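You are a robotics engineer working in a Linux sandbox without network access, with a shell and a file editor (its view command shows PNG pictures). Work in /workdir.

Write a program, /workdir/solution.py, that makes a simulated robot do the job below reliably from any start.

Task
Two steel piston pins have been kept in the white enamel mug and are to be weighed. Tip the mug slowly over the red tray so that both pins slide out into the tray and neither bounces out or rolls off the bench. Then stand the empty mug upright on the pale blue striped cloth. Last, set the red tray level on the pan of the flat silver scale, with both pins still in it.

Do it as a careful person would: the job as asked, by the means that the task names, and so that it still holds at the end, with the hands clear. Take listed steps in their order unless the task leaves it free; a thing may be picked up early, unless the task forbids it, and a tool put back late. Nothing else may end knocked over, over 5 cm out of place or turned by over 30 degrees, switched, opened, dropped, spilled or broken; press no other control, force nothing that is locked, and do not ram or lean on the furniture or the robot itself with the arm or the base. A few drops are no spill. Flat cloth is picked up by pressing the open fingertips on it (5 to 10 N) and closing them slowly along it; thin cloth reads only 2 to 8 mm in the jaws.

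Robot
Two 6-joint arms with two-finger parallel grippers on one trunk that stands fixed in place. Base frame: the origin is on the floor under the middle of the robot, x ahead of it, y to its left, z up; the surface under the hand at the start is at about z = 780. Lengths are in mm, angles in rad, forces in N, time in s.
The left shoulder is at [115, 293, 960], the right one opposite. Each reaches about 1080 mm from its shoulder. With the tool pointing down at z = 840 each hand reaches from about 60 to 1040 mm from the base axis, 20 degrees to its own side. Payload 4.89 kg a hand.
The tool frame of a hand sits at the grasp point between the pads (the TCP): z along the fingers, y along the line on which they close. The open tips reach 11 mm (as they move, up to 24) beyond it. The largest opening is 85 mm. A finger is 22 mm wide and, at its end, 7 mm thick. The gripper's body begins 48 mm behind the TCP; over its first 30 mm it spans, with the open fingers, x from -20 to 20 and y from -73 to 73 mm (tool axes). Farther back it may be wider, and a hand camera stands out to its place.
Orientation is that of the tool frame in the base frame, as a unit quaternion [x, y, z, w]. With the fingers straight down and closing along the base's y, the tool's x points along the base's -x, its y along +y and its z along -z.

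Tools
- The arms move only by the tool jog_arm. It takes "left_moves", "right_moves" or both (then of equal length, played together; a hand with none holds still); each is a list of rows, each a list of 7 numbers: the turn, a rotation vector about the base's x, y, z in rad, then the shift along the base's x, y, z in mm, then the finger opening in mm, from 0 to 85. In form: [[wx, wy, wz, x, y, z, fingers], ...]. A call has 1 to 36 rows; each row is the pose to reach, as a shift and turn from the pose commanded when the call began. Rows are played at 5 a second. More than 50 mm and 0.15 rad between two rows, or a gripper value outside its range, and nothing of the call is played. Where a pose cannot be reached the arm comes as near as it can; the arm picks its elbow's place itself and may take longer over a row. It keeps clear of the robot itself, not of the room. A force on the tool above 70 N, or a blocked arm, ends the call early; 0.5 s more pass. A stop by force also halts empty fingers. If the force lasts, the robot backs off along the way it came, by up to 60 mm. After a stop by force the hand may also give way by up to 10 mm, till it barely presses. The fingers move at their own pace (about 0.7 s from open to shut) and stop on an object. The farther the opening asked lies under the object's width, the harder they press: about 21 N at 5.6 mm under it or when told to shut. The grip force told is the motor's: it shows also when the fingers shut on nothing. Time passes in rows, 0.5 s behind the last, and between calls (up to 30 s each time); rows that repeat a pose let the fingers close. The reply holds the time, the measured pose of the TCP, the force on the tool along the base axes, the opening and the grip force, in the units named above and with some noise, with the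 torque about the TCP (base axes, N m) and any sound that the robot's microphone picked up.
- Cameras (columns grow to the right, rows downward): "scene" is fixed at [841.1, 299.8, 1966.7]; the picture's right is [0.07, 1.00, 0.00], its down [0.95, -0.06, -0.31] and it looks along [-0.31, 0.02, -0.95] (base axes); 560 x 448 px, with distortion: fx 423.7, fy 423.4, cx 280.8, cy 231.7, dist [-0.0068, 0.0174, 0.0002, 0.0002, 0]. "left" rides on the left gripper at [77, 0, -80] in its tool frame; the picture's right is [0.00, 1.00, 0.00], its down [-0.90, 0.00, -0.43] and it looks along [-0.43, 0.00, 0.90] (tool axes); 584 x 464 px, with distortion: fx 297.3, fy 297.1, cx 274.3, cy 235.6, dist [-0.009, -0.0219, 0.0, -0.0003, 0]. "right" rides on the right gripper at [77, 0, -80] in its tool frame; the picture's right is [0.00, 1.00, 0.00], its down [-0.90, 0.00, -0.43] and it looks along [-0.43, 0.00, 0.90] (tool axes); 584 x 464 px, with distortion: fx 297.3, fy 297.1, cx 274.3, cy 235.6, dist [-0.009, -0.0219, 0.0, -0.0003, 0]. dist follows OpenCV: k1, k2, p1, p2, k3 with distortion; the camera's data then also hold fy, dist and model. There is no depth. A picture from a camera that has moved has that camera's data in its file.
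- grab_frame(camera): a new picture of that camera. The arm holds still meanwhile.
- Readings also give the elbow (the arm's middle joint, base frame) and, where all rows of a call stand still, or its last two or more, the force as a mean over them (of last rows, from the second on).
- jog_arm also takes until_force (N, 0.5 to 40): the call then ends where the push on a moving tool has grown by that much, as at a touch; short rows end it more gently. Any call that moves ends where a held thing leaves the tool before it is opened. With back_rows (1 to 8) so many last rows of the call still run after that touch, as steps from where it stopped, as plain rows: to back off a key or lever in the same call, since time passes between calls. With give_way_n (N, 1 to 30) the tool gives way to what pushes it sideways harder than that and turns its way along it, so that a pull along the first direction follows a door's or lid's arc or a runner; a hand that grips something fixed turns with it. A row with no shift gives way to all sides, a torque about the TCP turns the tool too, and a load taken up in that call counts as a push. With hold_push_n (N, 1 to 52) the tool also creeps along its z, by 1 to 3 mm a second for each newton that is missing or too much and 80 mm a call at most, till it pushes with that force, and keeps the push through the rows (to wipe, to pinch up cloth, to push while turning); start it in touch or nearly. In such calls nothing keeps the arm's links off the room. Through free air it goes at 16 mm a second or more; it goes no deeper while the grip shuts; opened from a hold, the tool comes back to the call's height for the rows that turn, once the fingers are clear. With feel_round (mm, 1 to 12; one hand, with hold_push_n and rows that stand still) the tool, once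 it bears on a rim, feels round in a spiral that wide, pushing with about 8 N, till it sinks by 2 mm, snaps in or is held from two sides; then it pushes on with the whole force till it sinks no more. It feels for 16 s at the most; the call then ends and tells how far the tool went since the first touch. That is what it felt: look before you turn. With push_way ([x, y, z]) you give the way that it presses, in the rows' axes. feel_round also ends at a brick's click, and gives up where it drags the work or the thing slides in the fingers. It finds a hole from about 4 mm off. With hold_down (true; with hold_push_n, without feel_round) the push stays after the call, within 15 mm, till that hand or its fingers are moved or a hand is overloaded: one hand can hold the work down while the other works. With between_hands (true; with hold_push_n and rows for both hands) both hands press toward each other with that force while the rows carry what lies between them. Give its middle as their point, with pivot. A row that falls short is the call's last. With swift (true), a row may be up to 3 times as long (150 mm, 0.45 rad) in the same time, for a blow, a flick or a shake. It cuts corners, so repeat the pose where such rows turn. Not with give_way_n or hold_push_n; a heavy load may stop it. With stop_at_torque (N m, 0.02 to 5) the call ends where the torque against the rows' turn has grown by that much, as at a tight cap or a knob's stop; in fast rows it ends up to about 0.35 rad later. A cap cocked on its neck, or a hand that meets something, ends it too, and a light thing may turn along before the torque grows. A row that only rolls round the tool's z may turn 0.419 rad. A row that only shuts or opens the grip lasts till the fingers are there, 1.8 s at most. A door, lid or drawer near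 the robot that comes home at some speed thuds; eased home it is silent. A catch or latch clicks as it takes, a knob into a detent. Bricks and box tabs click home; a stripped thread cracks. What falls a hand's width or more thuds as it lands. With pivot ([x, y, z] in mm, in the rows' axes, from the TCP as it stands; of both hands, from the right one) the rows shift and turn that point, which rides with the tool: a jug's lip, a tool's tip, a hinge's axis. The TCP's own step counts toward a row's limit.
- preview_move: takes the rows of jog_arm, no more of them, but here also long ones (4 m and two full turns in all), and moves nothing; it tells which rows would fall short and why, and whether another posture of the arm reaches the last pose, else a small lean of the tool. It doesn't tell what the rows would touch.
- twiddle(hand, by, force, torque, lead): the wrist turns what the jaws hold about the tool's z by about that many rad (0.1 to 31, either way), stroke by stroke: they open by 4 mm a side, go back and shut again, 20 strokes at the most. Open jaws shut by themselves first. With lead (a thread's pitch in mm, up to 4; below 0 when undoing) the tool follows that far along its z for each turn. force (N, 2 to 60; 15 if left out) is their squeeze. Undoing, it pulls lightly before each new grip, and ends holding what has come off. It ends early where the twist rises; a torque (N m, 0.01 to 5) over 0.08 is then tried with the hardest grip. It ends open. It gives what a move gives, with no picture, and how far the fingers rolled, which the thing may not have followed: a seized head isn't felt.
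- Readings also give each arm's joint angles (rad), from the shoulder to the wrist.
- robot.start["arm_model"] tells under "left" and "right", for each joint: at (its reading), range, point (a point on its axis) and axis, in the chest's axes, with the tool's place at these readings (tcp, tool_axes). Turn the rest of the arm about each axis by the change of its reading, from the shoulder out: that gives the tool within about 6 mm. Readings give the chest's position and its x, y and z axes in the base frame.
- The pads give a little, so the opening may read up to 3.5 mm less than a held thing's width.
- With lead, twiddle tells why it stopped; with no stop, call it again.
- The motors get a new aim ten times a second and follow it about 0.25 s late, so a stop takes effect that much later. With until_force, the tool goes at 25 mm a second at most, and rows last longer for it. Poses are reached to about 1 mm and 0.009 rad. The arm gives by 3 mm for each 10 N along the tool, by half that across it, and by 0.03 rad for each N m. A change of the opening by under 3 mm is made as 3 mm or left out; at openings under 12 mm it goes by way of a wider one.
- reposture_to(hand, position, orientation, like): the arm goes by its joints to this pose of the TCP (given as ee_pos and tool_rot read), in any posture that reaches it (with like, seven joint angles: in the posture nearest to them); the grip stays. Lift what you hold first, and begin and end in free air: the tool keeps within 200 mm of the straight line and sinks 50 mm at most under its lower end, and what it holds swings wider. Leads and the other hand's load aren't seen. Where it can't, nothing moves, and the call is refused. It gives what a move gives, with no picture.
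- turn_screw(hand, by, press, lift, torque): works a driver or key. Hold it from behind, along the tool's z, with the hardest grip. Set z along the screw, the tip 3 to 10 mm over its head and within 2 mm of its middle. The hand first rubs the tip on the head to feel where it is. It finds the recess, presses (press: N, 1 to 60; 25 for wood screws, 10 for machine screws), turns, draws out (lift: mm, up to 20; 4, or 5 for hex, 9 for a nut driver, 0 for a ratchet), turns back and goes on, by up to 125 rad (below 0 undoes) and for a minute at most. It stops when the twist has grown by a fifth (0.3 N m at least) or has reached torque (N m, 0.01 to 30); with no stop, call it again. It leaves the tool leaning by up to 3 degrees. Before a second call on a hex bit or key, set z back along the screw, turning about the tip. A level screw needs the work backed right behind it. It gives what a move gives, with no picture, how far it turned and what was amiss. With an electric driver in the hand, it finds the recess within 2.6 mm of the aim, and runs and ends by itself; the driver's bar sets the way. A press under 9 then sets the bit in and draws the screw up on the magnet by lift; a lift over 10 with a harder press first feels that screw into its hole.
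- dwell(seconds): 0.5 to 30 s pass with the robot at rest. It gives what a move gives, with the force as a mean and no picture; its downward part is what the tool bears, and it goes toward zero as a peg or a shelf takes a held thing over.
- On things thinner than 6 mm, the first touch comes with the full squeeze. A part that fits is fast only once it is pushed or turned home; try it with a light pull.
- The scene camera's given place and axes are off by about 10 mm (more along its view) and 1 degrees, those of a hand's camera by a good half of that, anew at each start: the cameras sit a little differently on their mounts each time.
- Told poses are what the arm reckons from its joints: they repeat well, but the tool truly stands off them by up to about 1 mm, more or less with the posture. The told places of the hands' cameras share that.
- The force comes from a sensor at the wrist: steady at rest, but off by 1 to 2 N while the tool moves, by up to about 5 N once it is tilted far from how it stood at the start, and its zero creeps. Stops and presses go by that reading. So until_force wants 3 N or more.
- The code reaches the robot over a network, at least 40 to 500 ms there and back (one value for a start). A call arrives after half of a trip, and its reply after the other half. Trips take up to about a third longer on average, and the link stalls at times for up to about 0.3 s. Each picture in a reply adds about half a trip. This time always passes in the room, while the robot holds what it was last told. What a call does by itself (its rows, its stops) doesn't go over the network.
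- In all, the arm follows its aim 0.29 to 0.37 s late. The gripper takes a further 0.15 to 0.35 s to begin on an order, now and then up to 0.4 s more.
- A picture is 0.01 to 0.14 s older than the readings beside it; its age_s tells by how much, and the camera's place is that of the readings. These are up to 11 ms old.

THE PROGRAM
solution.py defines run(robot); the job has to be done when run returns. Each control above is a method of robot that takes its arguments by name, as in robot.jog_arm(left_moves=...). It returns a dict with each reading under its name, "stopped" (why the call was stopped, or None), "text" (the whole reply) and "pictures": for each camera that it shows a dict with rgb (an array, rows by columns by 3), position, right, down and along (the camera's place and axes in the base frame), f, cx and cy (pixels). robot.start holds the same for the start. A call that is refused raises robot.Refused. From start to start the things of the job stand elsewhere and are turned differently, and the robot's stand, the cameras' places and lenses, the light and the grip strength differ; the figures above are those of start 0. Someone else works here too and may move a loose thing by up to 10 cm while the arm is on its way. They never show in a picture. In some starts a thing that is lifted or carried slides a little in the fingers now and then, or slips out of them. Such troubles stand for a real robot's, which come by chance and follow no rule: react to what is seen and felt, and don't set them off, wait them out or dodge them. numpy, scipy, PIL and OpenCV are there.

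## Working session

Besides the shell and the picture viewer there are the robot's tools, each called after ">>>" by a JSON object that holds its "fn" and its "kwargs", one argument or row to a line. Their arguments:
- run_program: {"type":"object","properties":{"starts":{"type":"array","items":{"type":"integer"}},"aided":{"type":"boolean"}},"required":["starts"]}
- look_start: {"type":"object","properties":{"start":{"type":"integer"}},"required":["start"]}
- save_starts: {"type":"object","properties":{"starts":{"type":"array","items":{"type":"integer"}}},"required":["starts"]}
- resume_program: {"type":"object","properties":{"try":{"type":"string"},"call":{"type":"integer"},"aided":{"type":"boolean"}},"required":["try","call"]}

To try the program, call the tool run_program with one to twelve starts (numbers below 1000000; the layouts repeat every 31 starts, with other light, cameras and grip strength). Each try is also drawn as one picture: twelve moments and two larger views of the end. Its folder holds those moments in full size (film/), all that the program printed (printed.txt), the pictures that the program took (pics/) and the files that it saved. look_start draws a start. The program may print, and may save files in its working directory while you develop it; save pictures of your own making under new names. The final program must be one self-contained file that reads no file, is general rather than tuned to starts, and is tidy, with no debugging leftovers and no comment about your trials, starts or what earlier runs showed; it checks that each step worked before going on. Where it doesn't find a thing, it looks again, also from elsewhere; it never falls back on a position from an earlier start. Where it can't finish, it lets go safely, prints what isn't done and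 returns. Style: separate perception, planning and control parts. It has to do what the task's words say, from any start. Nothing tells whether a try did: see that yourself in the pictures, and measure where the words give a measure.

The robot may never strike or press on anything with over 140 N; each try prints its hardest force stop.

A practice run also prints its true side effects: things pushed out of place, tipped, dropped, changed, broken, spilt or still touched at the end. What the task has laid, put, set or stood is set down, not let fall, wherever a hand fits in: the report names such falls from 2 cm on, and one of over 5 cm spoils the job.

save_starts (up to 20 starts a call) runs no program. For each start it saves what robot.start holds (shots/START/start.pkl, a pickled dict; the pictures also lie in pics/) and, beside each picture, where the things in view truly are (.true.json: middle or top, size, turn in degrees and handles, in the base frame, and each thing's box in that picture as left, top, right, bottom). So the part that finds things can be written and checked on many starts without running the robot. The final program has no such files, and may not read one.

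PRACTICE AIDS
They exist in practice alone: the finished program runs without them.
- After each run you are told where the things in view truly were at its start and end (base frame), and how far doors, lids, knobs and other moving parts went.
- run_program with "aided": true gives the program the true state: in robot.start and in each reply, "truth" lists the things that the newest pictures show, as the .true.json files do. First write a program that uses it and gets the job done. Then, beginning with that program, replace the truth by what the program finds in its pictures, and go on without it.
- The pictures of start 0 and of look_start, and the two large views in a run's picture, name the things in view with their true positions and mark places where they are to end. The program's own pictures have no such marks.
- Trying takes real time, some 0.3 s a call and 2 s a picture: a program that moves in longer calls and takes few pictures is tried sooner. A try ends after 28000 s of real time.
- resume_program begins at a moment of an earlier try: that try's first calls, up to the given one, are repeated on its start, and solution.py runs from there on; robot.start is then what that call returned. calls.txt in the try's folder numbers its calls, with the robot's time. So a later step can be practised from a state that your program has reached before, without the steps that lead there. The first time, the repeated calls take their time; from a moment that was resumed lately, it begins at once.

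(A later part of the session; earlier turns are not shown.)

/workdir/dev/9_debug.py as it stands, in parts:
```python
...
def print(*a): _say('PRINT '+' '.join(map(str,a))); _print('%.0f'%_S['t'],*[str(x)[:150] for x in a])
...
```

>>> {"fn": "run_program", "kwargs": {
  "starts": [20,21,22,23,24,25,26,27,28,29,30]
}}

```text
start 20: the program ran to its end; ended at 201 s after 111 calls; force stops 0; side effects: none; picture: runs/030_start20/film.png
truly, at the start (base frame, mm): enamel mug middle [390.0, 325.0, 820.0], turned -90.0 degrees; red reject tray middle [425.0, 570.0, 802.0], turned -148.0 degrees; steel piston pin middle [374.0, 340.0, 817.0], turned -90.0 degrees; steel piston pin middle [406.0, 340.0, 817.0], turned -90.0 degrees; cotton rag middle [413.0, 98.0, 781.0], its own corners [[306.0, 195.0, 781.0], [314.0, -3.0, 781.0], [513.0, 5.0, 781.0], [505.0, 202.0, 781.0]], 100% lying open; bench scale pan top [868.0, 325.0, 798.0], turned -90.0 degrees; ink pad middle [650.0, 110.0, 788.0], turned -90.0 degrees; white lot card middle [605.0, -60.0, 781.0], turned -87.0 degrees; blue reset button middle [588.0, 269.0, 826.0], slid to -0.0 (shut 0.0, open 2.0); red stop knob middle [588.0, 459.0, 852.0], slid to 0.0 (shut 0.0, open 7.0); rubber stamp middle [680.0, 209.0, 819.0], turned -90.0 degrees; grade dial middle [585.0, 328.0, 834.0], turned to -45.0 degrees (shut -45.0, open 45.0); extractor switch middle [585.0, 393.0, 834.0], turned to 40.0 degrees (shut -40.0, open 40.0); green start button middle [588.0, 525.0, 826.0], slid to -0.0 (shut 0.0, open 2.0)
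truly, at the end (base frame, mm): enamel mug middle [412.0, 84.0, 821.0], turned -90.0 degrees; red reject tray middle [867.0, 326.0, 820.0], turned -90.0 degrees; steel piston pin middle [915.0, 348.0, 815.0], turned -180.0 degrees; steel piston pin middle [867.0, 328.0, 815.0], turned 164.0 degrees; cotton rag middle [413.0, 98.0, 781.0], its own corners [[306.0, 194.0, 781.0], [314.0, -3.0, 781.0], [513.0, 4.0, 781.0], [505.0, 201.0, 781.0]], 100% lying open; bench scale pan top [868.0, 325.0, 798.0], turned -90.0 degrees; bench scale middle [850.0, 325.0, 789.0], turned -90.0 degrees; bench scale tare button middle [764.0, 270.0, 799.0], slid to -0.0 (shut 0.0, open 2.0); computer mouse middle [735.0, 500.0, 802.0], turned -78.0 degrees; small cleaning brush middle [690.0, 300.0, 797.0], turned -90.0 degrees; blue mouse mat middle [775.0, 544.0, 781.0], turned -77.0 degrees; orange bottle lid middle [1006.0, 624.0, 915.0], turned 90.0 degrees; silver piston middle [833.0, 610.0, 821.0], turned -30.0 degrees; dark piston middle [906.0, 122.0, 822.0], turned 135.0 degrees; dark piston middle [803.0, 122.0, 822.0], turned -90.0 degrees; rubber stamp middle [680.0, 209.0, 819.0], turned -90.0 degrees
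truly, parts that move: blue reset button slides from 0 (shut) to 2 (open) mm: -0 at the start, -0 to -0 on the way, -0 at the end; red stop knob slides from 0 (shut) to 7 (open) mm: 0 at the start, 0 to 0 on the way, 0 at the end; grade dial turns from -45 (shut) to 45 (open) degrees: -45 at the start, -45 to -45 on the way, -45 at the end; extractor switch turns from -40 (shut) to 40 (open) degrees: 40 at the start, 40 to 40 on the way, 40 at the end; green start button slides from 0 (shut) to 2 (open) mm: -0 at the start, -0 to -0 on the way, -0 at the end; bench scale tare button slides from 0 (shut) to 2 (open) mm: -0 at the start, -0 to -0 on the way, -0 at the end
Done.

start 21: the program ran to its end; ended at 182 s after 98 calls; force stops 0; side effects: none; picture: runs/030_start21/film.png
truly, at the start (base frame, mm): enamel mug middle [340.0, 325.0, 820.0], turned -90.0 degrees; red reject tray middle [331.0, 510.0, 802.0], turned -12.0 degrees; steel piston pin middle [324.0, 340.0, 817.0], turned -90.0 degrees; steel piston pin middle [356.0, 340.0, 817.0], turned -90.0 degrees; cotton rag middle [363.0, 98.0, 781.0], its own corners [[256.0, 195.0, 781.0], [264.0, -3.0, 781.0], [463.0, 5.0, 781.0], [455.0, 202.0, 781.0]], 100% lying open; bench scale pan top [818.0, 325.0, 798.0], turned -90.0 degrees; white lot card middle [555.0, -60.0, 781.0], turned -87.0 degrees; ink pad middle [600.0, 110.0, 788.0], turned -90.0 degrees; red stop knob middle [538.0, 459.0, 852.0], slid to 0.0 (shut 0.0, open 7.0); dark piston middle [753.0, 20.0, 822.0], turned -15.0 degrees; blue reset button middle [538.0, 269.0, 826.0], slid to -0.0 (shut 0.0, open 2.0); rubber stamp middle [630.0, 209.0, 819.0], turned -90.0 degrees; dark piston middle [753.0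, -82.0, 822.0], turned 60.0 degrees; green start button middle [538.0, 525.0, 826.0], slid to -0.0 (shut 0.0, open 2.0); dark piston middle [753.0, 122.0, 822.0], turned -90.0 degrees; extractor switch middle [535.0, 392.0, 834.0], turned to 40.0 degrees (shut -40.0, open 40.0)
truly, at the end (base frame, mm): enamel mug middle [365.0, 83.0, 821.0], turned -89.0 degrees; red reject tray middle [819.0, 324.0, 820.0], turned -90.0 degrees; steel piston pin middle [834.0, 285.0, 815.0], turned -180.0 degrees; steel piston pin middle [867.0, 292.0, 815.0], turned -180.0 degrees; cotton rag middle [363.0, 98.0, 781.0], its own corners [[256.0, 195.0, 781.0], [264.0, -3.0, 781.0], [463.0, 5.0, 781.0], [455.0, 202.0, 781.0]], 100% lying open; bench scale pan top [818.0, 325.0, 798.0], turned -90.0 degrees; bench scale middle [800.0, 325.0, 789.0], turned -90.0 degrees; dark piston middle [856.0, 122.0, 822.0], turned 135.0 degrees; bench scale tare button middle [714.0, 270.0, 799.0], slid to -0.0 (shut 0.0, open 2.0); dark piston middle [753.0, 122.0, 822.0], turned -90.0 degrees; small cleaning brush middle [640.0, 300.0, 797.0], turned -90.0 degrees; rubber stamp middle [630.0, 209.0, 819.0], turned -90.0 degrees; dark piston middle [856.0, 20.0, 822.0], turned -150.0 degrees; dark piston middle [753.0, 20.0, 822.0], turned -15.0 degrees; green feed tray middle [805.0, 20.0, 800.0], turned -89.0 degrees; blue reset button middle [538.0, 269.0, 826.0], slid to -0.0 (shut 0.0, open 2.0)
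truly, parts that move: red stop knob slides from 0 (shut) to 7 (open) mm: 0 at the start, 0 to 0 on the way, 0 at the end; blue reset button slides from 0 (shut) to 2 (open) mm: -0 at the start, -0 to -0 on the way, -0 at the end; green start button slides from 0 (shut) to 2 (open) mm: -0 at the start, -0 to -0 on the way, -0 at the end; extractor switch turns from -40 (shut) to 40 (open) degrees: 40 at the start, 40 to 40 on the way, 40 at the end; grade dial turns from -45 (shut) to 45 (open) degrees: -45 at the start, -45 to -45 on the way, -45 at the end; bench scale tare button slides from 0 (shut) to 2 (open) mm: -0 at the start, -0 to -0 on the way, -0 at the end; gauge needle turns from 0 (shut) to 342 (open) degrees: -0 at the start, -0 to -0 on the way, -0 at the end
Done.

start 22: the program ran to its end; ended at 217 s after 112 calls; force stops 0; side effects: none; picture: runs/030_start22/film.png
truly, at the start (base frame, mm): enamel mug middle [340.0, 325.0, 820.0], turned -90.0 degrees; red reject tray middle [369.0, 539.0, 802.0], turned 103.0 degrees; steel piston pin middle [324.0, 340.0, 817.0], turned -90.0 degrees; steel piston pin middle [356.0, 340.0, 817.0], turned -90.0 degrees; cotton rag middle [363.0, 98.0, 781.0], its own corners [[256.0, 195.0, 781.0], [264.0, -3.0, 781.0], [463.0, 5.0, 781.0], [455.0, 202.0, 781.0]], 100% lying open; bench scale pan top [818.0, 325.0, 798.0], turned -90.0 degrees; red stop knob middle [538.0, 459.0, 852.0], slid to 0.0 (shut 0.0, open 7.0); extractor switch middle [535.0, 392.0, 834.0], turned to 40.0 degrees (shut -40.0, open 40.0); green start button middle [538.0, 525.0, 826.0], slid to -0.0 (shut 0.0, open 2.0); blue reset button middle [538.0, 269.0, 826.0], slid to -0.0 (shut 0.0,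 open 2.0); ink pad middle [600.0, 110.0, 788.0], turned -90.0 degrees; white lot card middle [555.0, -60.0, 781.0], turned -87.0 degrees; grade dial middle [535.0, 328.0, 834.0], turned to -45.0 degrees (shut -45.0, open 45.0); rubber stamp middle [630.0, 209.0, 819.0], turned -90.0 degrees
truly, at the end (base frame, mm): enamel mug middle [364.0, 80.0, 821.0], turned -90.0 degrees; red reject tray middle [818.0, 325.0, 820.0], turned 91.0 degrees; steel piston pin middle [805.0, 315.0, 815.0], turned -1.0 degrees; steel piston pin middle [780.0, 351.0, 815.0], turned -17.0 degrees; cotton rag middle [363.0, 97.0, 781.0], its own corners [[256.0, 194.0, 781.0], [264.0, -3.0, 781.0], [463.0, 4.0, 781.0], [455.0, 201.0, 781.0]], 100% lying open; bench scale pan top [818.0, 325.0, 798.0], turned -90.0 degrees; bench scale middle [800.0, 325.0, 789.0], turned -90.0 degrees; bench scale tare button middle [714.0, 270.0, 799.0], slid to -0.0 (shut 0.0, open 2.0); computer mouse middle [685.0, 500.0, 802.0], turned -78.0 degrees; small cleaning brush middle [640.0, 300.0, 797.0], turned -90.0 degrees; blue mouse mat middle [725.0, 543.0, 781.0], turned -78.0 degrees; orange bottle lid middle [956.0, 624.0, 915.0], turned 90.0 degrees; silver piston middle [783.0, 610.0, 821.0], turned -30.0 degrees; dark piston middle [856.0, 122.0, 822.0], turned 135.0 degrees; dark piston middle [753.0, 122.0, 822.0], turned -90.0 degrees; rubber stamp middle [630.0, 209.0, 819.0], turned -90.0 degrees
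truly, parts that move: red stop knob slides from 0 (shut) to 7 (open) mm: 0 at the start, 0 to 0 on the way, 0 at the end; extractor switch turns from -40 (shut) to 40 (open) degrees: 40 at the start, 40 to 40 on the way, 40 at the end; green start button slides from 0 (shut) to 2 (open) mm: -0 at the start, -0 to -0 on the way, -0 at the end; blue reset button slides from 0 (shut) to 2 (open) mm: -0 at the start, -0 to -0 on the way, -0 at the end; grade dial turns from -45 (shut) to 45 (open) degrees: -45 at the start, -45 to -45 on the way, -45 at the end; bench scale tare button slides from 0 (shut) to 2 (open) mm: -0 at the start, -0 to -0 on the way, -0 at the end
Done.

start 23: the program ran to its end; ended at 195 s after 113 calls; force stops 0; side effects: none; picture: runs/030_start23/film.png
truly, at the start (base frame, mm): enamel mug middle [340.0, 275.0, 820.0], turned -90.0 degrees; red reject tray middle [399.0, 634.0, 802.0], turned 55.0 degrees; steel piston pin middle [324.0, 290.0, 817.0], turned -90.0 degrees; steel piston pin middle [356.0, 290.0, 817.0], turned -90.0 degrees; cotton rag middle [363.0, 48.0, 781.0], its own corners [[256.0, 145.0, 781.0], [264.0, -53.0, 781.0], [463.0, -45.0, 781.0], [455.0, 152.0, 781.0]], 100% lying open; bench scale pan top [818.0, 275.0, 798.0], turned -90.0 degrees; green start button middle [538.0, 475.0, 826.0], slid to -0.0 (shut 0.0, open 2.0); red stop knob middle [538.0, 409.0, 852.0], slid to 0.0 (shut 0.0, open 7.0); dark piston middle [657.0, 713.0, 822.0], turned 28.0 degrees; blue reset button middle [538.0, 219.0, 826.0], slid to -0.0 (shut 0.0, open 2.0); ink pad middle [600.0, 60.0, 788.0], turned -90.0 degrees; rubber stamp middle [630.0, 159.0, 819.0], turned -90.0 degrees; grade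 dial middle [535.0, 278.0, 834.0], turned to -45.0 degrees (shut -45.0, open 45.0); extractor switch middle [535.0, 343.0, 834.0], turned to 40.0 degrees (shut -40.0, open 40.0); computer mouse middle [685.0, 450.0, 802.0], turned -78.0 degrees; white lot card middle [555.0, -110.0, 781.0], turned -87.0 degrees
truly, at the end (base frame, mm): enamel mug middle [360.0, 30.0, 821.0], turned -104.0 degrees; red reject tray middle [819.0, 274.0, 820.0], turned 90.0 degrees; steel piston pin middle [837.0, 244.0, 815.0], turned -168.0 degrees; steel piston pin middle [860.0, 260.0, 815.0], turned -167.0 degrees; cotton rag middle [362.0, 48.0, 781.0], its own corners [[256.0, 145.0, 781.0], [264.0, -53.0, 781.0], [462.0, -45.0, 781.0], [455.0, 152.0, 781.0]], 100% lying open; bench scale pan top [818.0, 275.0, 798.0], turned -90.0 degrees; bench scale middle [800.0, 275.0, 789.0], turned -90.0 degrees; bench scale tare button middle [714.0, 220.0, 799.0], slid to -0.0 (shut 0.0, open 2.0); computer mouse middle [685.0, 450.0, 802.0], turned -78.0 degrees; small cleaning brush middle [640.0, 250.0, 797.0], turned -90.0 degrees; orange bottle lid middle [956.0, 574.0, 915.0], turned 90.0 degrees; blue mouse mat middle [725.0, 494.0, 781.0], turned -77.0 degrees; silver piston middle [783.0, 560.0, 821.0], turned -30.0 degrees; dark piston middle [856.0, 72.0, 822.0], turned 135.0 degrees; dark piston middle [753.0, 72.0, 822.0], turned -90.0 degrees; rubber stamp middle [630.0, 159.0, 819.0], turned -90.0 degrees
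truly, parts that move: green start button slides from 0 (shut) to 2 (open) mm: -0 at the start, -0 to -0 on the way, -0 at the end; red stop knob slides from 0 (shut) to 7 (open) mm: 0 at the start, 0 to 0 on the way, 0 at the end; blue reset button slides from 0 (shut) to 2 (open) mm: -0 at the start, -0 to -0 on the way, -0 at the end; grade dial turns from -45 (shut) to 45 (open) degrees: -45 at the start, -45 to -45 on the way, -45 at the end; extractor switch turns from -40 (shut) to 40 (open) degrees: 40 at the start, 40 to 40 on the way, 40 at the end; gauge needle turns from 0 (shut) to 342 (open) degrees: -0 at the start, -0 to -0 on the way, -0 at the end; bench scale tare button slides from 0 (shut) to 2 (open) mm: -0 at the start, -0 to -0 on the way, -0 at the end
Done.

start 24: the program ran to its end; ended at 180 s after 98 calls; force stops 0; side effects: none; picture: runs/030_start24/film.png
truly, at the start (base frame, mm): enamel mug middle [340.0, 325.0, 820.0], turned -90.0 degrees; red reject tray middle [368.0, 578.0, 802.0], turned 105.0 degrees; steel piston pin middle [324.0, 340.0, 817.0], turned -90.0 degrees; steel piston pin middle [356.0, 340.0, 817.0], turned -90.0 degrees; cotton rag middle [363.0, 98.0, 781.0], its own corners [[256.0, 195.0, 781.0], [264.0, -3.0, 781.0], [463.0, 5.0, 781.0], [455.0, 202.0, 781.0]], 100% lying open; bench scale pan top [818.0, 325.0, 798.0], turned -90.0 degrees; red stop knob middle [538.0, 459.0, 852.0], slid to 0.0 (shut 0.0, open 7.0); blue reset button middle [538.0, 269.0, 826.0], slid to -0.0 (shut 0.0, open 2.0); green start button middle [538.0, 525.0, 826.0], slid to -0.0 (shut 0.0, open 2.0); ink pad middle [600.0, 110.0, 788.0], turned -90.0 degrees; extractor switch middle [535.0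, 392.0, 834.0], turned to 40.0 degrees (shut -40.0, open 40.0); white lot card middle [555.0, -60.0, 781.0], turned -87.0 degrees; grade dial middle [535.0, 328.0, 834.0], turned to -45.0 degrees (shut -45.0, open 45.0); rubber stamp middle [630.0, 209.0, 819.0], turned -90.0 degrees
truly, at the end (base frame, mm): enamel mug middle [364.0, 85.0, 821.0], turned -91.0 degrees; red reject tray middle [818.0, 325.0, 820.0], turned 90.0 degrees; steel piston pin middle [813.0, 348.0, 815.0], turned -4.0 degrees; steel piston pin middle [772.0, 353.0, 815.0], turned -4.0 degrees; cotton rag middle [363.0, 97.0, 781.0], its own corners [[256.0, 194.0, 781.0], [264.0, -3.0, 781.0], [463.0, 4.0, 781.0], [455.0, 201.0, 781.0]], 100% lying open; bench scale pan top [818.0, 325.0, 798.0], turned -90.0 degrees; bench scale middle [800.0, 325.0, 789.0], turned -90.0 degrees; bench scale tare button middle [714.0, 270.0, 799.0], slid to -0.0 (shut 0.0, open 2.0); computer mouse middle [685.0, 500.0, 802.0], turned -78.0 degrees; small cleaning brush middle [640.0, 300.0, 797.0], turned -90.0 degrees; blue mouse mat middle [725.0, 543.0, 781.0], turned -78.0 degrees; orange bottle lid middle [956.0, 624.0, 915.0], turned 90.0 degrees; silver piston middle [783.0, 610.0, 821.0], turned -30.0 degrees; dark piston middle [856.0, 122.0, 822.0], turned 135.0 degrees; dark piston middle [753.0, 122.0, 822.0], turned -90.0 degrees; rubber stamp middle [630.0, 209.0, 819.0], turned -90.0 degrees
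truly, parts that move: red stop knob slides from 0 (shut) to 7 (open) mm: 0 at the start, 0 to 0 on the way, 0 at the end; blue reset button slides from 0 (shut) to 2 (open) mm: -0 at the start, -0 to -0 on the way, -0 at the end; green start button slides from 0 (shut) to 2 (open) mm: -0 at the start, -0 to -0 on the way, -0 at the end; extractor switch turns from -40 (shut) to 40 (open) degrees: 40 at the start, 40 to 40 on the way, 40 at the end; grade dial turns from -45 (shut) to 45 (open) degrees: -45 at the start, -45 to -45 on the way, -45 at the end; bench scale tare button slides from 0 (shut) to 2 (open) mm: -0 at the start, -0 to -0 on the way, -0 at the end
Done.

start 25: the program ran to its end; ended at 214 s after 113 calls; force stops 0; side effects: none; picture: runs/030_start25/film.png
truly, at the start (base frame, mm): enamel mug middle [340.0, 275.0, 820.0], turned -90.0 degrees; red reject tray middle [404.0, 602.0, 802.0], turned 104.0 degrees; steel piston pin middle [324.0, 290.0, 817.0], turned -90.0 degrees; steel piston pin middle [356.0, 290.0, 817.0], turned -90.0 degrees; cotton rag middle [363.0, 48.0, 781.0], its own corners [[256.0, 145.0, 781.0], [264.0, -53.0, 781.0], [463.0, -45.0, 781.0], [455.0, 152.0, 781.0]], 100% lying open; bench scale pan top [818.0, 275.0, 798.0], turned -90.0 degrees; red stop knob middle [538.0, 409.0, 852.0], slid to 0.0 (shut 0.0, open 7.0); green start button middle [538.0, 475.0, 826.0], slid to -0.0 (shut 0.0, open 2.0); extractor switch middle [535.0, 342.0, 834.0], turned to 40.0 degrees (shut -40.0, open 40.0); grade dial middle [535.0, 278.0, 834.0], turned to -45.0 degrees (shut -45.0, open 45.0); blue reset button middle [538.0, 219.0, 826.0], slid to -0.0 (shut 0.0, open 2.0)
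truly, at the end (base frame, mm): enamel mug middle [365.0, 32.0, 821.0], turned -91.0 degrees; red reject tray middle [817.0, 275.0, 820.0], turned 90.0 degrees; steel piston pin middle [825.0, 281.0, 815.0], turned 160.0 degrees; steel piston pin middle [855.0, 243.0, 815.0], turned 160.0 degrees; cotton rag middle [363.0, 48.0, 781.0], its own corners [[256.0, 145.0, 781.0], [264.0, -53.0, 781.0], [463.0, -46.0, 781.0], [455.0, 152.0, 781.0]], 100% lying open; bench scale pan top [818.0, 275.0, 798.0], turned -90.0 degrees; bench scale middle [800.0, 275.0, 789.0], turned -90.0 degrees; dark piston middle [856.0, 72.0, 822.0], turned 135.0 degrees; bench scale tare button middle [714.0, 220.0, 799.0], slid to -0.0 (shut 0.0, open 2.0); dark piston middle [753.0, 72.0, 822.0], turned -90.0 degrees; small cleaning brush middle [640.0, 250.0, 797.0], turned -90.0 degrees; rubber stamp middle [630.0, 159.0, 819.0], turned -90.0 degrees; dark piston middle [856.0, -30.0, 822.0], turned -150.0 degrees; dark piston middle [753.0, -30.0, 822.0], turned -15.0 degrees; green feed tray middle [805.0, -30.0, 800.0], turned -89.0 degrees; blue reset button middle [538.0, 219.0, 826.0], slid to -0.0 (shut 0.0, open 2.0)
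truly, parts that move: red stop knob slides from 0 (shut) to 7 (open) mm: 0 at the start, 0 to 0 on the way, 0 at the end; green start button slides from 0 (shut) to 2 (open) mm: -0 at the start, -0 to -0 on the way, -0 at the end; extractor switch turns from -40 (shut) to 40 (open) degrees: 40 at the start, 40 to 40 on the way, 40 at the end; grade dial turns from -45 (shut) to 45 (open) degrees: -45 at the start, -45 to -45 on the way, -45 at the end; blue reset button slides from 0 (shut) to 2 (open) mm: -0 at the start, -0 to -0 on the way, -0 at the end; bench scale tare button slides from 0 (shut) to 2 (open) mm: -0 at the start, -0 to -0 on the way, -0 at the end
Done.

start 26: the program ran to its end; ended at 191 s after 97 calls; force stops 0; side effects: none; picture: runs/030_start26/film.png
truly, at the start (base frame, mm): enamel mug middle [340.0, 325.0, 820.0], turned -90.0 degrees; red reject tray middle [305.0, 549.0, 802.0], turned -161.0 degrees; steel piston pin middle [324.0, 340.0, 817.0], turned -90.0 degrees; steel piston pin middle [356.0, 340.0, 817.0], turned -90.0 degrees; cotton rag middle [363.0, 98.0, 781.0], its own corners [[256.0, 195.0, 781.0], [264.0, -3.0, 781.0], [463.0, 5.0, 781.0], [455.0, 202.0, 781.0]], 100% lying open; bench scale pan top [818.0, 325.0, 798.0], turned -90.0 degrees; ink pad middle [600.0, 110.0, 788.0], turned -90.0 degrees; white lot card middle [555.0, -60.0, 781.0], turned -87.0 degrees; blue reset button middle [538.0, 269.0, 826.0], slid to -0.0 (shut 0.0, open 2.0); rubber stamp middle [630.0, 209.0, 819.0], turned -90.0 degrees; red stop knob middle [538.0, 459.0, 852.0], slid to 0.0 (shut 0.0, open 7.0); grade dial middle [535.0, 328.0, 834.0], turned to -45.0 degrees (shut -45.0, open 45.0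); green start button middle [538.0, 525.0, 826.0], slid to -0.0 (shut 0.0, open 2.0); dark piston middle [753.0, 20.0, 822.0], turned -15.0 degrees; dark piston middle [753.0, 122.0, 822.0], turned -90.0 degrees; gauge needle middle [696.0, -210.0, 903.0], turned to -0.0 degrees (shut 0.0, open 342.0)
truly, at the end (base frame, mm): enamel mug middle [366.0, 82.0, 821.0], turned -89.0 degrees; red reject tray middle [818.0, 325.0, 820.0], turned -90.0 degrees; steel piston pin middle [866.0, 350.0, 815.0], turned -180.0 degrees; steel piston pin middle [840.0, 354.0, 815.0], turned 0.0 degrees; cotton rag middle [363.0, 98.0, 781.0], its own corners [[256.0, 195.0, 781.0], [264.0, -3.0, 781.0], [463.0, 5.0, 781.0], [455.0, 202.0, 781.0]], 100% lying open; bench scale pan top [818.0, 325.0, 798.0], turned -90.0 degrees; bench scale middle [800.0, 325.0, 789.0], turned -90.0 degrees; bench scale tare button middle [714.0, 270.0, 799.0], slid to -0.0 (shut 0.0, open 2.0); computer mouse middle [685.0, 500.0, 802.0], turned -78.0 degrees; small cleaning brush middle [640.0, 300.0, 797.0], turned -90.0 degrees; blue mouse mat middle [725.0, 544.0, 781.0], turned -77.0 degrees; orange bottle lid middle [956.0, 624.0, 915.0], turned 90.0 degrees; silver piston middle [783.0, 610.0, 821.0], turned -30.0 degrees; dark piston middle [856.0, 122.0, 822.0], turned 135.0 degrees; dark piston middle [753.0, 122.0, 822.0], turned -90.0 degrees; rubber stamp middle [630.0, 209.0, 819.0], turned -90.0 degrees
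truly, parts that move: blue reset button slides from 0 (shut) to 2 (open) mm: -0 at the start, -0 to -0 on the way, -0 at the end; red stop knob slides from 0 (shut) to 7 (open) mm: 0 at the start, 0 to 0 on the way, 0 at the end; grade dial turns from -45 (shut) to 45 (open) degrees: -45 at the start, -45 to -45 on the way, -45 at the end; green start button slides from 0 (shut) to 2 (open) mm: -0 at the start, -0 to -0 on the way, -0 at the end; gauge needle turns from 0 (shut) to 342 (open) degrees: -0 at the start, -0 to -0 on the way, -0 at the end; extractor switch turns from -40 (shut) to 40 (open) degrees: 40 at the start, 40 to 40 on the way, 40 at the end; bench scale tare button slides from 0 (shut) to 2 (open) mm: -0 at the start, -0 to -0 on the way, -0 at the end
Done.

start 27: the program ran to its end; ended at 212 s after 110 calls; force stops 0; side effects: none; picture: runs/030_start27/film.png
truly, at the start (base frame, mm): enamel mug middle [340.0, 275.0, 820.0], turned -90.0 degrees; red reject tray middle [386.0, 596.0, 802.0], turned -67.0 degrees; steel piston pin middle [324.0, 290.0, 817.0], turned -90.0 degrees; steel piston pin middle [356.0, 290.0, 817.0], turned -90.0 degrees; cotton rag middle [363.0, 48.0, 781.0], its own corners [[256.0, 145.0, 781.0], [264.0, -53.0, 781.0], [463.0, -45.0, 781.0], [455.0, 152.0, 781.0]], 100% lying open; bench scale pan top [818.0, 275.0, 798.0], turned -90.0 degrees; red stop knob middle [538.0, 409.0, 852.0], slid to 0.0 (shut 0.0, open 7.0); green start button middle [538.0, 475.0, 826.0], slid to -0.0 (shut 0.0, open 2.0); extractor switch middle [535.0, 342.0, 834.0], turned to 40.0 degrees (shut -40.0, open 40.0); grade dial middle [535.0, 278.0, 834.0], turned to -45.0 degrees (shut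 -45.0, open 45.0); blue reset button middle [538.0, 219.0, 826.0], slid to -0.0 (shut 0.0, open 2.0)
truly, at the end (base frame, mm): enamel mug middle [364.0, 30.0, 821.0], turned -91.0 degrees; red reject tray middle [821.0, 275.0, 820.0], turned -90.0 degrees; steel piston pin middle [827.0, 254.0, 815.0], turned -180.0 degrees; steel piston pin middle [859.0, 254.0, 815.0], turned -180.0 degrees; cotton rag middle [363.0, 47.0, 781.0], its own corners [[256.0, 144.0, 781.0], [264.0, -53.0, 781.0], [463.0, -46.0, 781.0], [455.0, 151.0, 781.0]], 100% lying open; bench scale pan top [818.0, 275.0, 798.0], turned -90.0 degrees; bench scale middle [800.0, 275.0, 789.0], turned -90.0 degrees; bench scale tare button middle [714.0, 220.0, 799.0], slid to -0.0 (shut 0.0, open 2.0); computer mouse middle [685.0, 450.0, 802.0], turned -78.0 degrees; small cleaning brush middle [640.0, 250.0, 797.0], turned -90.0 degrees; blue mouse mat middle [725.0, 493.0, 781.0], turned -78.0 degrees; orange bottle lid middle [956.0, 574.0, 915.0], turned 90.0 degrees; silver piston middle [783.0, 560.0, 821.0], turned -30.0 degrees; dark piston middle [856.0, 72.0, 822.0], turned 135.0 degrees; dark piston middle [753.0, 72.0, 822.0], turned -90.0 degrees; rubber stamp middle [630.0, 159.0, 819.0], turned -90.0 degrees
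truly, parts that move: red stop knob slides from 0 (shut) to 7 (open) mm: 0 at the start, 0 to 0 on the way, 0 at the end; green start button slides from 0 (shut) to 2 (open) mm: -0 at the start, -0 to -0 on the way, -0 at the end; extractor switch turns from -40 (shut) to 40 (open) degrees: 40 at the start, 40 to 40 on the way, 40 at the end; grade dial turns from -45 (shut) to 45 (open) degrees: -45 at the start, -45 to -45 on the way, -45 at the end; blue reset button slides from 0 (shut) to 2 (open) mm: -0 at the start, -0 to -0 on the way, -0 at the end; bench scale tare button slides from 0 (shut) to 2 (open) mm: -0 at the start, -0 to -0 on the way, -0 at the end
Done.

start 28: the program ran to its end; ended at 172 s after 95 calls; force stops 0; side effects: none; picture: runs/030_start28/film.png
truly, at the start (base frame, mm): enamel mug middle [340.0, 375.0, 820.0], turned -90.0 degrees; red reject tray middle [408.0, 655.0, 802.0], turned -101.0 degrees; steel piston pin middle [324.0, 390.0, 817.0], turned -90.0 degrees; steel piston pin middle [356.0, 390.0, 817.0], turned -90.0 degrees; cotton rag middle [363.0, 148.0, 781.0], its own corners [[256.0, 245.0, 781.0], [264.0, 47.0, 781.0], [463.0, 55.0, 781.0], [455.0, 252.0, 781.0]], 100% lying open; bench scale pan top [818.0, 375.0, 798.0], turned -90.0 degrees; white lot card middle [555.0, -10.0, 781.0], turned -87.0 degrees; ink pad middle [600.0, 160.0, 788.0], turned -90.0 degrees; red stop knob middle [538.0, 509.0, 852.0], slid to 0.0 (shut 0.0, open 7.0); green start button middle [538.0, 575.0, 826.0], slid to -0.0 (shut 0.0, open 2.0); blue reset button middle [538.0, 319.0, 826.0], slid to -0.0 (shut 0.0, open 2.0); rubber stamp middle [630.0, 259.0, 819.0], turned -90.0 degrees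; dark piston middle [753.0, 70.0, 822.0], turned -15.0 degrees; extractor switch middle [535.0, 443.0, 834.0], turned to 40.0 degrees (shut -40.0, open 40.0); dark piston middle [753.0, -32.0, 822.0], turned 60.0 degrees; dark piston middle [753.0, 172.0, 822.0], turned -90.0 degrees
truly, at the end (base frame, mm): enamel mug middle [366.0, 130.0, 821.0], turned -90.0 degrees; red reject tray middle [817.0, 376.0, 820.0], turned -89.0 degrees; steel piston pin middle [839.0, 345.0, 815.0], turned 1.0 degrees; steel piston pin middle [865.0, 348.0, 815.0], turned -179.0 degrees; cotton rag middle [363.0, 148.0, 781.0], its own corners [[256.0, 245.0, 781.0], [264.0, 47.0, 781.0], [463.0, 55.0, 781.0], [455.0, 252.0, 781.0]], 100% lying open; bench scale pan top [818.0, 375.0, 798.0], turned -90.0 degrees; bench scale middle [800.0, 375.0, 789.0], turned -90.0 degrees; bench scale tare button middle [714.0, 320.0, 799.0], slid to -0.0 (shut 0.0, open 2.0); computer mouse middle [685.0, 550.0, 802.0], turned -78.0 degrees; small cleaning brush middle [640.0, 350.0, 797.0], turned -90.0 degrees; blue mouse mat middle [725.0, 594.0, 781.0], turned -77.0 degrees; silver piston middle [783.0, 660.0, 821.0], turned -30.0 degrees; dark piston middle [856.0, 172.0, 822.0], turned 135.0 degrees; dark piston middle [753.0, 172.0, 822.0], turned -90.0 degrees; rubber stamp middle [630.0, 259.0, 819.0], turned -90.0 degrees; red stop knob middle [538.0, 509.0, 852.0], slid to 0.0 (shut 0.0, open 7.0)
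truly, parts that move: red stop knob slides from 0 (shut) to 7 (open) mm: 0 at the start, 0 to 0 on the way, 0 at the end; green start button slides from 0 (shut) to 2 (open) mm: -0 at the start, -0 to -0 on the way, -0 at the end; blue reset button slides from 0 (shut) to 2 (open) mm: -0 at the start, -0 to -0 on the way, -0 at the end; extractor switch turns from -40 (shut) to 40 (open) degrees: 40 at the start, 40 to 40 on the way, 40 at the end; grade dial turns from -45 (shut) to 45 (open) degrees: -45 at the start, -45 to -45 on the way, -45 at the end; bench scale tare button slides from 0 (shut) to 2 (open) mm: -0 at the start, -0 to -0 on the way, -0 at the end
Done.

start 29: the program ran to its end; ended at 201 s after 115 calls; force stops 0; side effects: none; picture: runs/030_start29/film.png
truly, at the start (base frame, mm): enamel mug middle [340.0, 275.0, 820.0], turned -90.0 degrees; red reject tray middle [369.0, 745.0, 802.0], turned 103.0 degrees; steel piston pin middle [324.0, 290.0, 817.0], turned -90.0 degrees; steel piston pin middle [356.0, 290.0, 817.0], turned -90.0 degrees; cotton rag middle [363.0, 48.0, 781.0], its own corners [[256.0, 145.0, 781.0], [264.0, -53.0, 781.0], [463.0, -45.0, 781.0], [455.0, 152.0, 781.0]], 100% lying open; bench scale pan top [818.0, 275.0, 798.0], turned -90.0 degrees; red stop knob middle [538.0, 409.0, 852.0], slid to 0.0 (shut 0.0, open 7.0); blue reset button middle [538.0, 219.0, 826.0], slid to -0.0 (shut 0.0, open 2.0); green start button middle [538.0, 475.0, 826.0], slid to -0.0 (shut 0.0, open 2.0); extractor switch middle [535.0, 342.0, 834.0], turned to 40.0 degrees (shut -40.0, open 40.0); grade dial middle [535.0, 278.0, 834.0], turned to -45.0 degrees (shut -45.0, open 45.0); ink pad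 middle [600.0, 60.0, 788.0], turned -90.0 degrees; rubber stamp middle [630.0, 159.0, 819.0], turned -90.0 degrees; white lot card middle [555.0, -110.0, 781.0], turned -87.0 degrees
truly, at the end (base frame, mm): enamel mug middle [365.0, 32.0, 821.0], turned -89.0 degrees; red reject tray middle [818.0, 275.0, 820.0], turned 90.0 degrees; steel piston pin middle [830.0, 263.0, 815.0], turned 168.0 degrees; steel piston pin middle [854.0, 237.0, 815.0], turned -24.0 degrees; cotton rag middle [363.0, 48.0, 781.0], its own corners [[256.0, 144.0, 781.0], [264.0, -53.0, 781.0], [463.0, -45.0, 781.0], [455.0, 152.0, 781.0]], 100% lying open; bench scale pan top [818.0, 275.0, 798.0], turned -90.0 degrees; bench scale middle [800.0, 275.0, 789.0], turned -90.0 degrees; bench scale tare button middle [714.0, 220.0, 799.0], slid to -0.0 (shut 0.0, open 2.0); computer mouse middle [685.0, 450.0, 802.0], turned -78.0 degrees; small cleaning brush middle [640.0, 250.0, 797.0], turned -90.0 degrees; blue mouse mat middle [725.0, 493.0, 781.0], turned -78.0 degrees; orange bottle lid middle [956.0, 574.0, 915.0], turned 90.0 degrees; silver piston middle [783.0, 560.0, 821.0], turned -30.0 degrees; dark piston middle [856.0, 72.0, 822.0], turned 135.0 degrees; dark piston middle [753.0, 72.0, 822.0], turned -90.0 degrees; rubber stamp middle [630.0, 159.0, 819.0], turned -90.0 degrees
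truly, parts that move: red stop knob slides from 0 (shut) to 7 (open) mm: 0 at the start, 0 to 0 on the way, 0 at the end; blue reset button slides from 0 (shut) to 2 (open) mm: -0 at the start, -0 to -0 on the way, -0 at the end; green start button slides from 0 (shut) to 2 (open) mm: -0 at the start, -0 to -0 on the way, -0 at the end; extractor switch turns from -40 (shut) to 40 (open) degrees: 40 at the start, 40 to 40 on the way, 40 at the end; grade dial turns from -45 (shut) to 45 (open) degrees: -45 at the start, -45 to -45 on the way, -45 at the end; gauge needle turns from 0 (shut) to 342 (open) degrees: -0 at the start, -0 to -0 on the way, -0 at the end; bench scale tare button slides from 0 (shut) to 2 (open) mm: -0 at the start, -0 to -0 on the way, -0 at the end
Done.

start 30: the program ran to its end; ended at 195 s after 111 calls; force stops 0; side effects: none; picture: runs/030_start30/film.png
truly, at the start (base frame, mm): enamel mug middle [340.0, 325.0, 820.0], turned -90.0 degrees; red reject tray middle [387.0, 781.0, 802.0], turned -9.0 degrees; steel piston pin middle [324.0, 340.0, 817.0], turned -90.0 degrees; steel piston pin middle [356.0, 340.0, 817.0], turned -90.0 degrees; cotton rag middle [363.0, 98.0, 781.0], its own corners [[256.0, 195.0, 781.0], [264.0, -3.0, 781.0], [463.0, 5.0, 781.0], [455.0, 202.0, 781.0]], 100% lying open; bench scale pan top [818.0, 325.0, 798.0], turned -90.0 degrees; red stop knob middle [538.0, 459.0, 852.0], slid to 0.0 (shut 0.0, open 7.0); green start button middle [538.0, 525.0, 826.0], slid to -0.0 (shut 0.0, open 2.0); extractor switch middle [535.0, 392.0, 834.0], turned to 40.0 degrees (shut -40.0, open 40.0); grade dial middle [535.0, 328.0, 834.0], turned to -45.0 degrees (shut -45.0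, open 45.0); blue reset button middle [538.0, 269.0, 826.0], slid to -0.0 (shut 0.0, open 2.0); computer mouse middle [685.0, 500.0, 802.0], turned -78.0 degrees
truly, at the end (base frame, mm): enamel mug middle [364.0, 84.0, 821.0], turned -90.0 degrees; red reject tray middle [818.0, 323.0, 820.0], turned -91.0 degrees; steel piston pin middle [825.0, 292.0, 815.0], turned 156.0 degrees; steel piston pin middle [854.0, 292.0, 815.0], turned 158.0 degrees; cotton rag middle [363.0, 98.0, 781.0], its own corners [[256.0, 195.0, 781.0], [264.0, -3.0, 781.0], [463.0, 5.0, 781.0], [455.0, 202.0, 781.0]], 100% lying open; bench scale pan top [818.0, 325.0, 798.0], turned -90.0 degrees; bench scale middle [800.0, 325.0, 789.0], turned -90.0 degrees; bench scale tare button middle [714.0, 270.0, 799.0], slid to -0.0 (shut 0.0, open 2.0); computer mouse middle [685.0, 500.0, 802.0], turned -78.0 degrees; small cleaning brush middle [640.0, 300.0, 797.0], turned -90.0 degrees; blue mouse mat middle [725.0, 543.0, 781.0], turned -78.0 degrees; orange bottle lid middle [956.0, 624.0, 915.0], turned 90.0 degrees; silver piston middle [783.0, 610.0, 821.0], turned -30.0 degrees; dark piston middle [856.0, 122.0, 822.0], turned 135.0 degrees; dark piston middle [753.0, 122.0, 822.0], turned -90.0 degrees; rubber stamp middle [630.0, 209.0, 819.0], turned -90.0 degrees
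truly, parts that move: red stop knob slides from 0 (shut) to 7 (open) mm: 0 at the start, 0 to 0 on the way, 0 at the end; green start button slides from 0 (shut) to 2 (open) mm: -0 at the start, -0 to -0 on the way, -0 at the end; extractor switch turns from -40 (shut) to 40 (open) degrees: 40 at the start, 40 to 40 on the way, 40 at the end; grade dial turns from -45 (shut) to 45 (open) degrees: -45 at the start, -45 to -45 on the way, -45 at the end; blue reset button slides from 0 (shut) to 2 (open) mm: -0 at the start, -0 to -0 on the way, -0 at the end; bench scale tare button slides from 0 (shut) to 2 (open) mm: -0 at the start, -0 to -0 on the way, -0 at the end; gauge needle turns from 0 (shut) to 342 (open) degrees: -0 at the start, -0 to -0 on the way, -0 at the end
Done.
```

```bash
cd /workdir && md5sum solution.py && ls runs | grep '^030' && ls runs/030_start20 && python3 -c "
from PIL import Image
import glob
for f in sorted(glob.glob('runs/030_start*/film.png')):
    print(f, Image.open(f).size)
"
```

```text
d73e30fbf83147eeeafffa9e1dcd7a1f  solution.py
030_start20
030_start21
030_start22
030_start23
030_start24
030_start25
030_start26
030_start27
030_start28
030_start29
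030_start30
calls.txt
film
film.png
pics
printed.txt
solution.py
runs/030_start20/film.png (1280, 1000)
runs/030_start21/film.png (1280, 1000)
runs/030_start22/film.png (1280, 1000)
runs/030_start23/film.png (1280, 1000)
runs/030_start24/film.png (1280, 1000)
runs/030_start25/film.png (1280, 1000)
runs/030_start26/film.png (1280, 1000)
runs/030_start27/film.png (1280, 1000)
runs/030_start28/film.png (1280, 1000)
runs/030_start29/film.png (1280, 1000)
runs/030_start30/film.png (1280, 1000)
```

View /workdir/runs/030_start20/film.png

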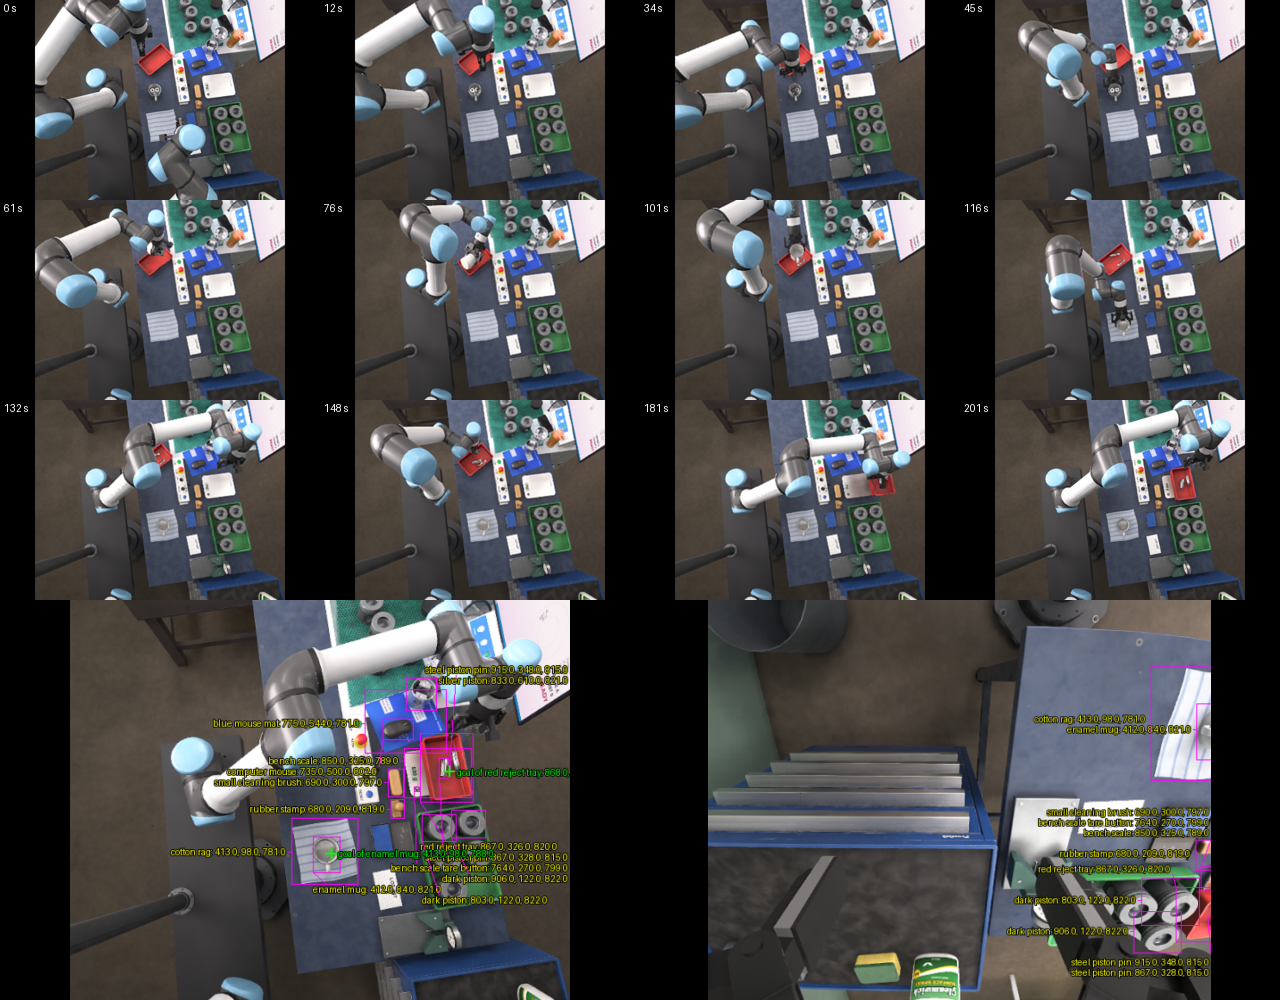

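```bash
cd /workdir && ls runs/030_start20/film && python3 -c "
from PIL import Image, ImageDraw
import glob
tiles=[]
for d in sorted(glob.glob('runs/030_start*')):
    fs=sorted(glob.glob(d+'/film/*.png'))
    print(d,[f.split('/')[-1] for f in fs][-3:], Image.open(fs[-1]).size)
"; for d in runs/030_start*; do cmp $d/solution.py solution.py && tail -n 2 $d/printed.txt | tr '\n' ' '; echo; done
```

```text
00_0s.png
01_12s.png
02_34s.png
03_45s.png
04_61s.png
05_76s.png
06_101s.png
07_116s.png
08_132s.png
09_148s.png
10_181s.png
11_201s.png
runs/030_start20 ['09_148s.png', '10_181s.png', '11_201s.png'] (640, 400)
runs/030_start21 ['09_144s.png', '10_172s.png', '11_182s.png'] (640, 400)
runs/030_start22 ['09_171s.png', '10_190s.png', '11_217s.png'] (640, 400)
runs/030_start23 ['09_142s.png', '10_174s.png', '11_195s.png'] (640, 400)
runs/030_start24 ['09_142s.png', '10_161s.png', '11_180s.png'] (640, 400)
runs/030_start25 ['09_167s.png', '10_186s.png', '11_214s.png'] (640, 400)
runs/030_start26 ['09_146s.png', '10_181s.png', '11_191s.png'] (640, 400)
runs/030_start27 ['09_160s.png', '10_194s.png', '11_212s.png'] (640, 400)
runs/030_start28 ['09_135s.png', '10_162s.png', '11_172s.png'] (640, 400)
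runs/030_start29 ['09_148s.png', '10_180s.png', '11_201s.png'] (640, 400)
runs/030_start30 ['09_144s.png', '10_176s.png', '11_195s.png'] (640, 400)
Done. 
Done. 
Done. 
Done. 
Done. 
Done. 
Done. 
Done. 
Done. 
Done. 
Done. 
```

```bash
cd /workdir && python3 -c "
from PIL import Image, ImageDraw
import glob
ds=sorted(glob.glob('runs/030_start*'))
W,H=500,400
M=Image.new('RGB',(W*4,H*3))
for i,d in enumerate(ds):
    im=Image.open(sorted(glob.glob(d+'/film/*.png'))[-1]).convert('RGB').crop((70,0,570,400))
    ImageDraw.Draw(im).text((4,4),d.split('_')[-1],fill=(255,255,0))
    M.paste(im,((i%4)*W,(i//4)*H))
M.save('/workdir/dev/ends_030.png')
"
```

```text
(no output)
```

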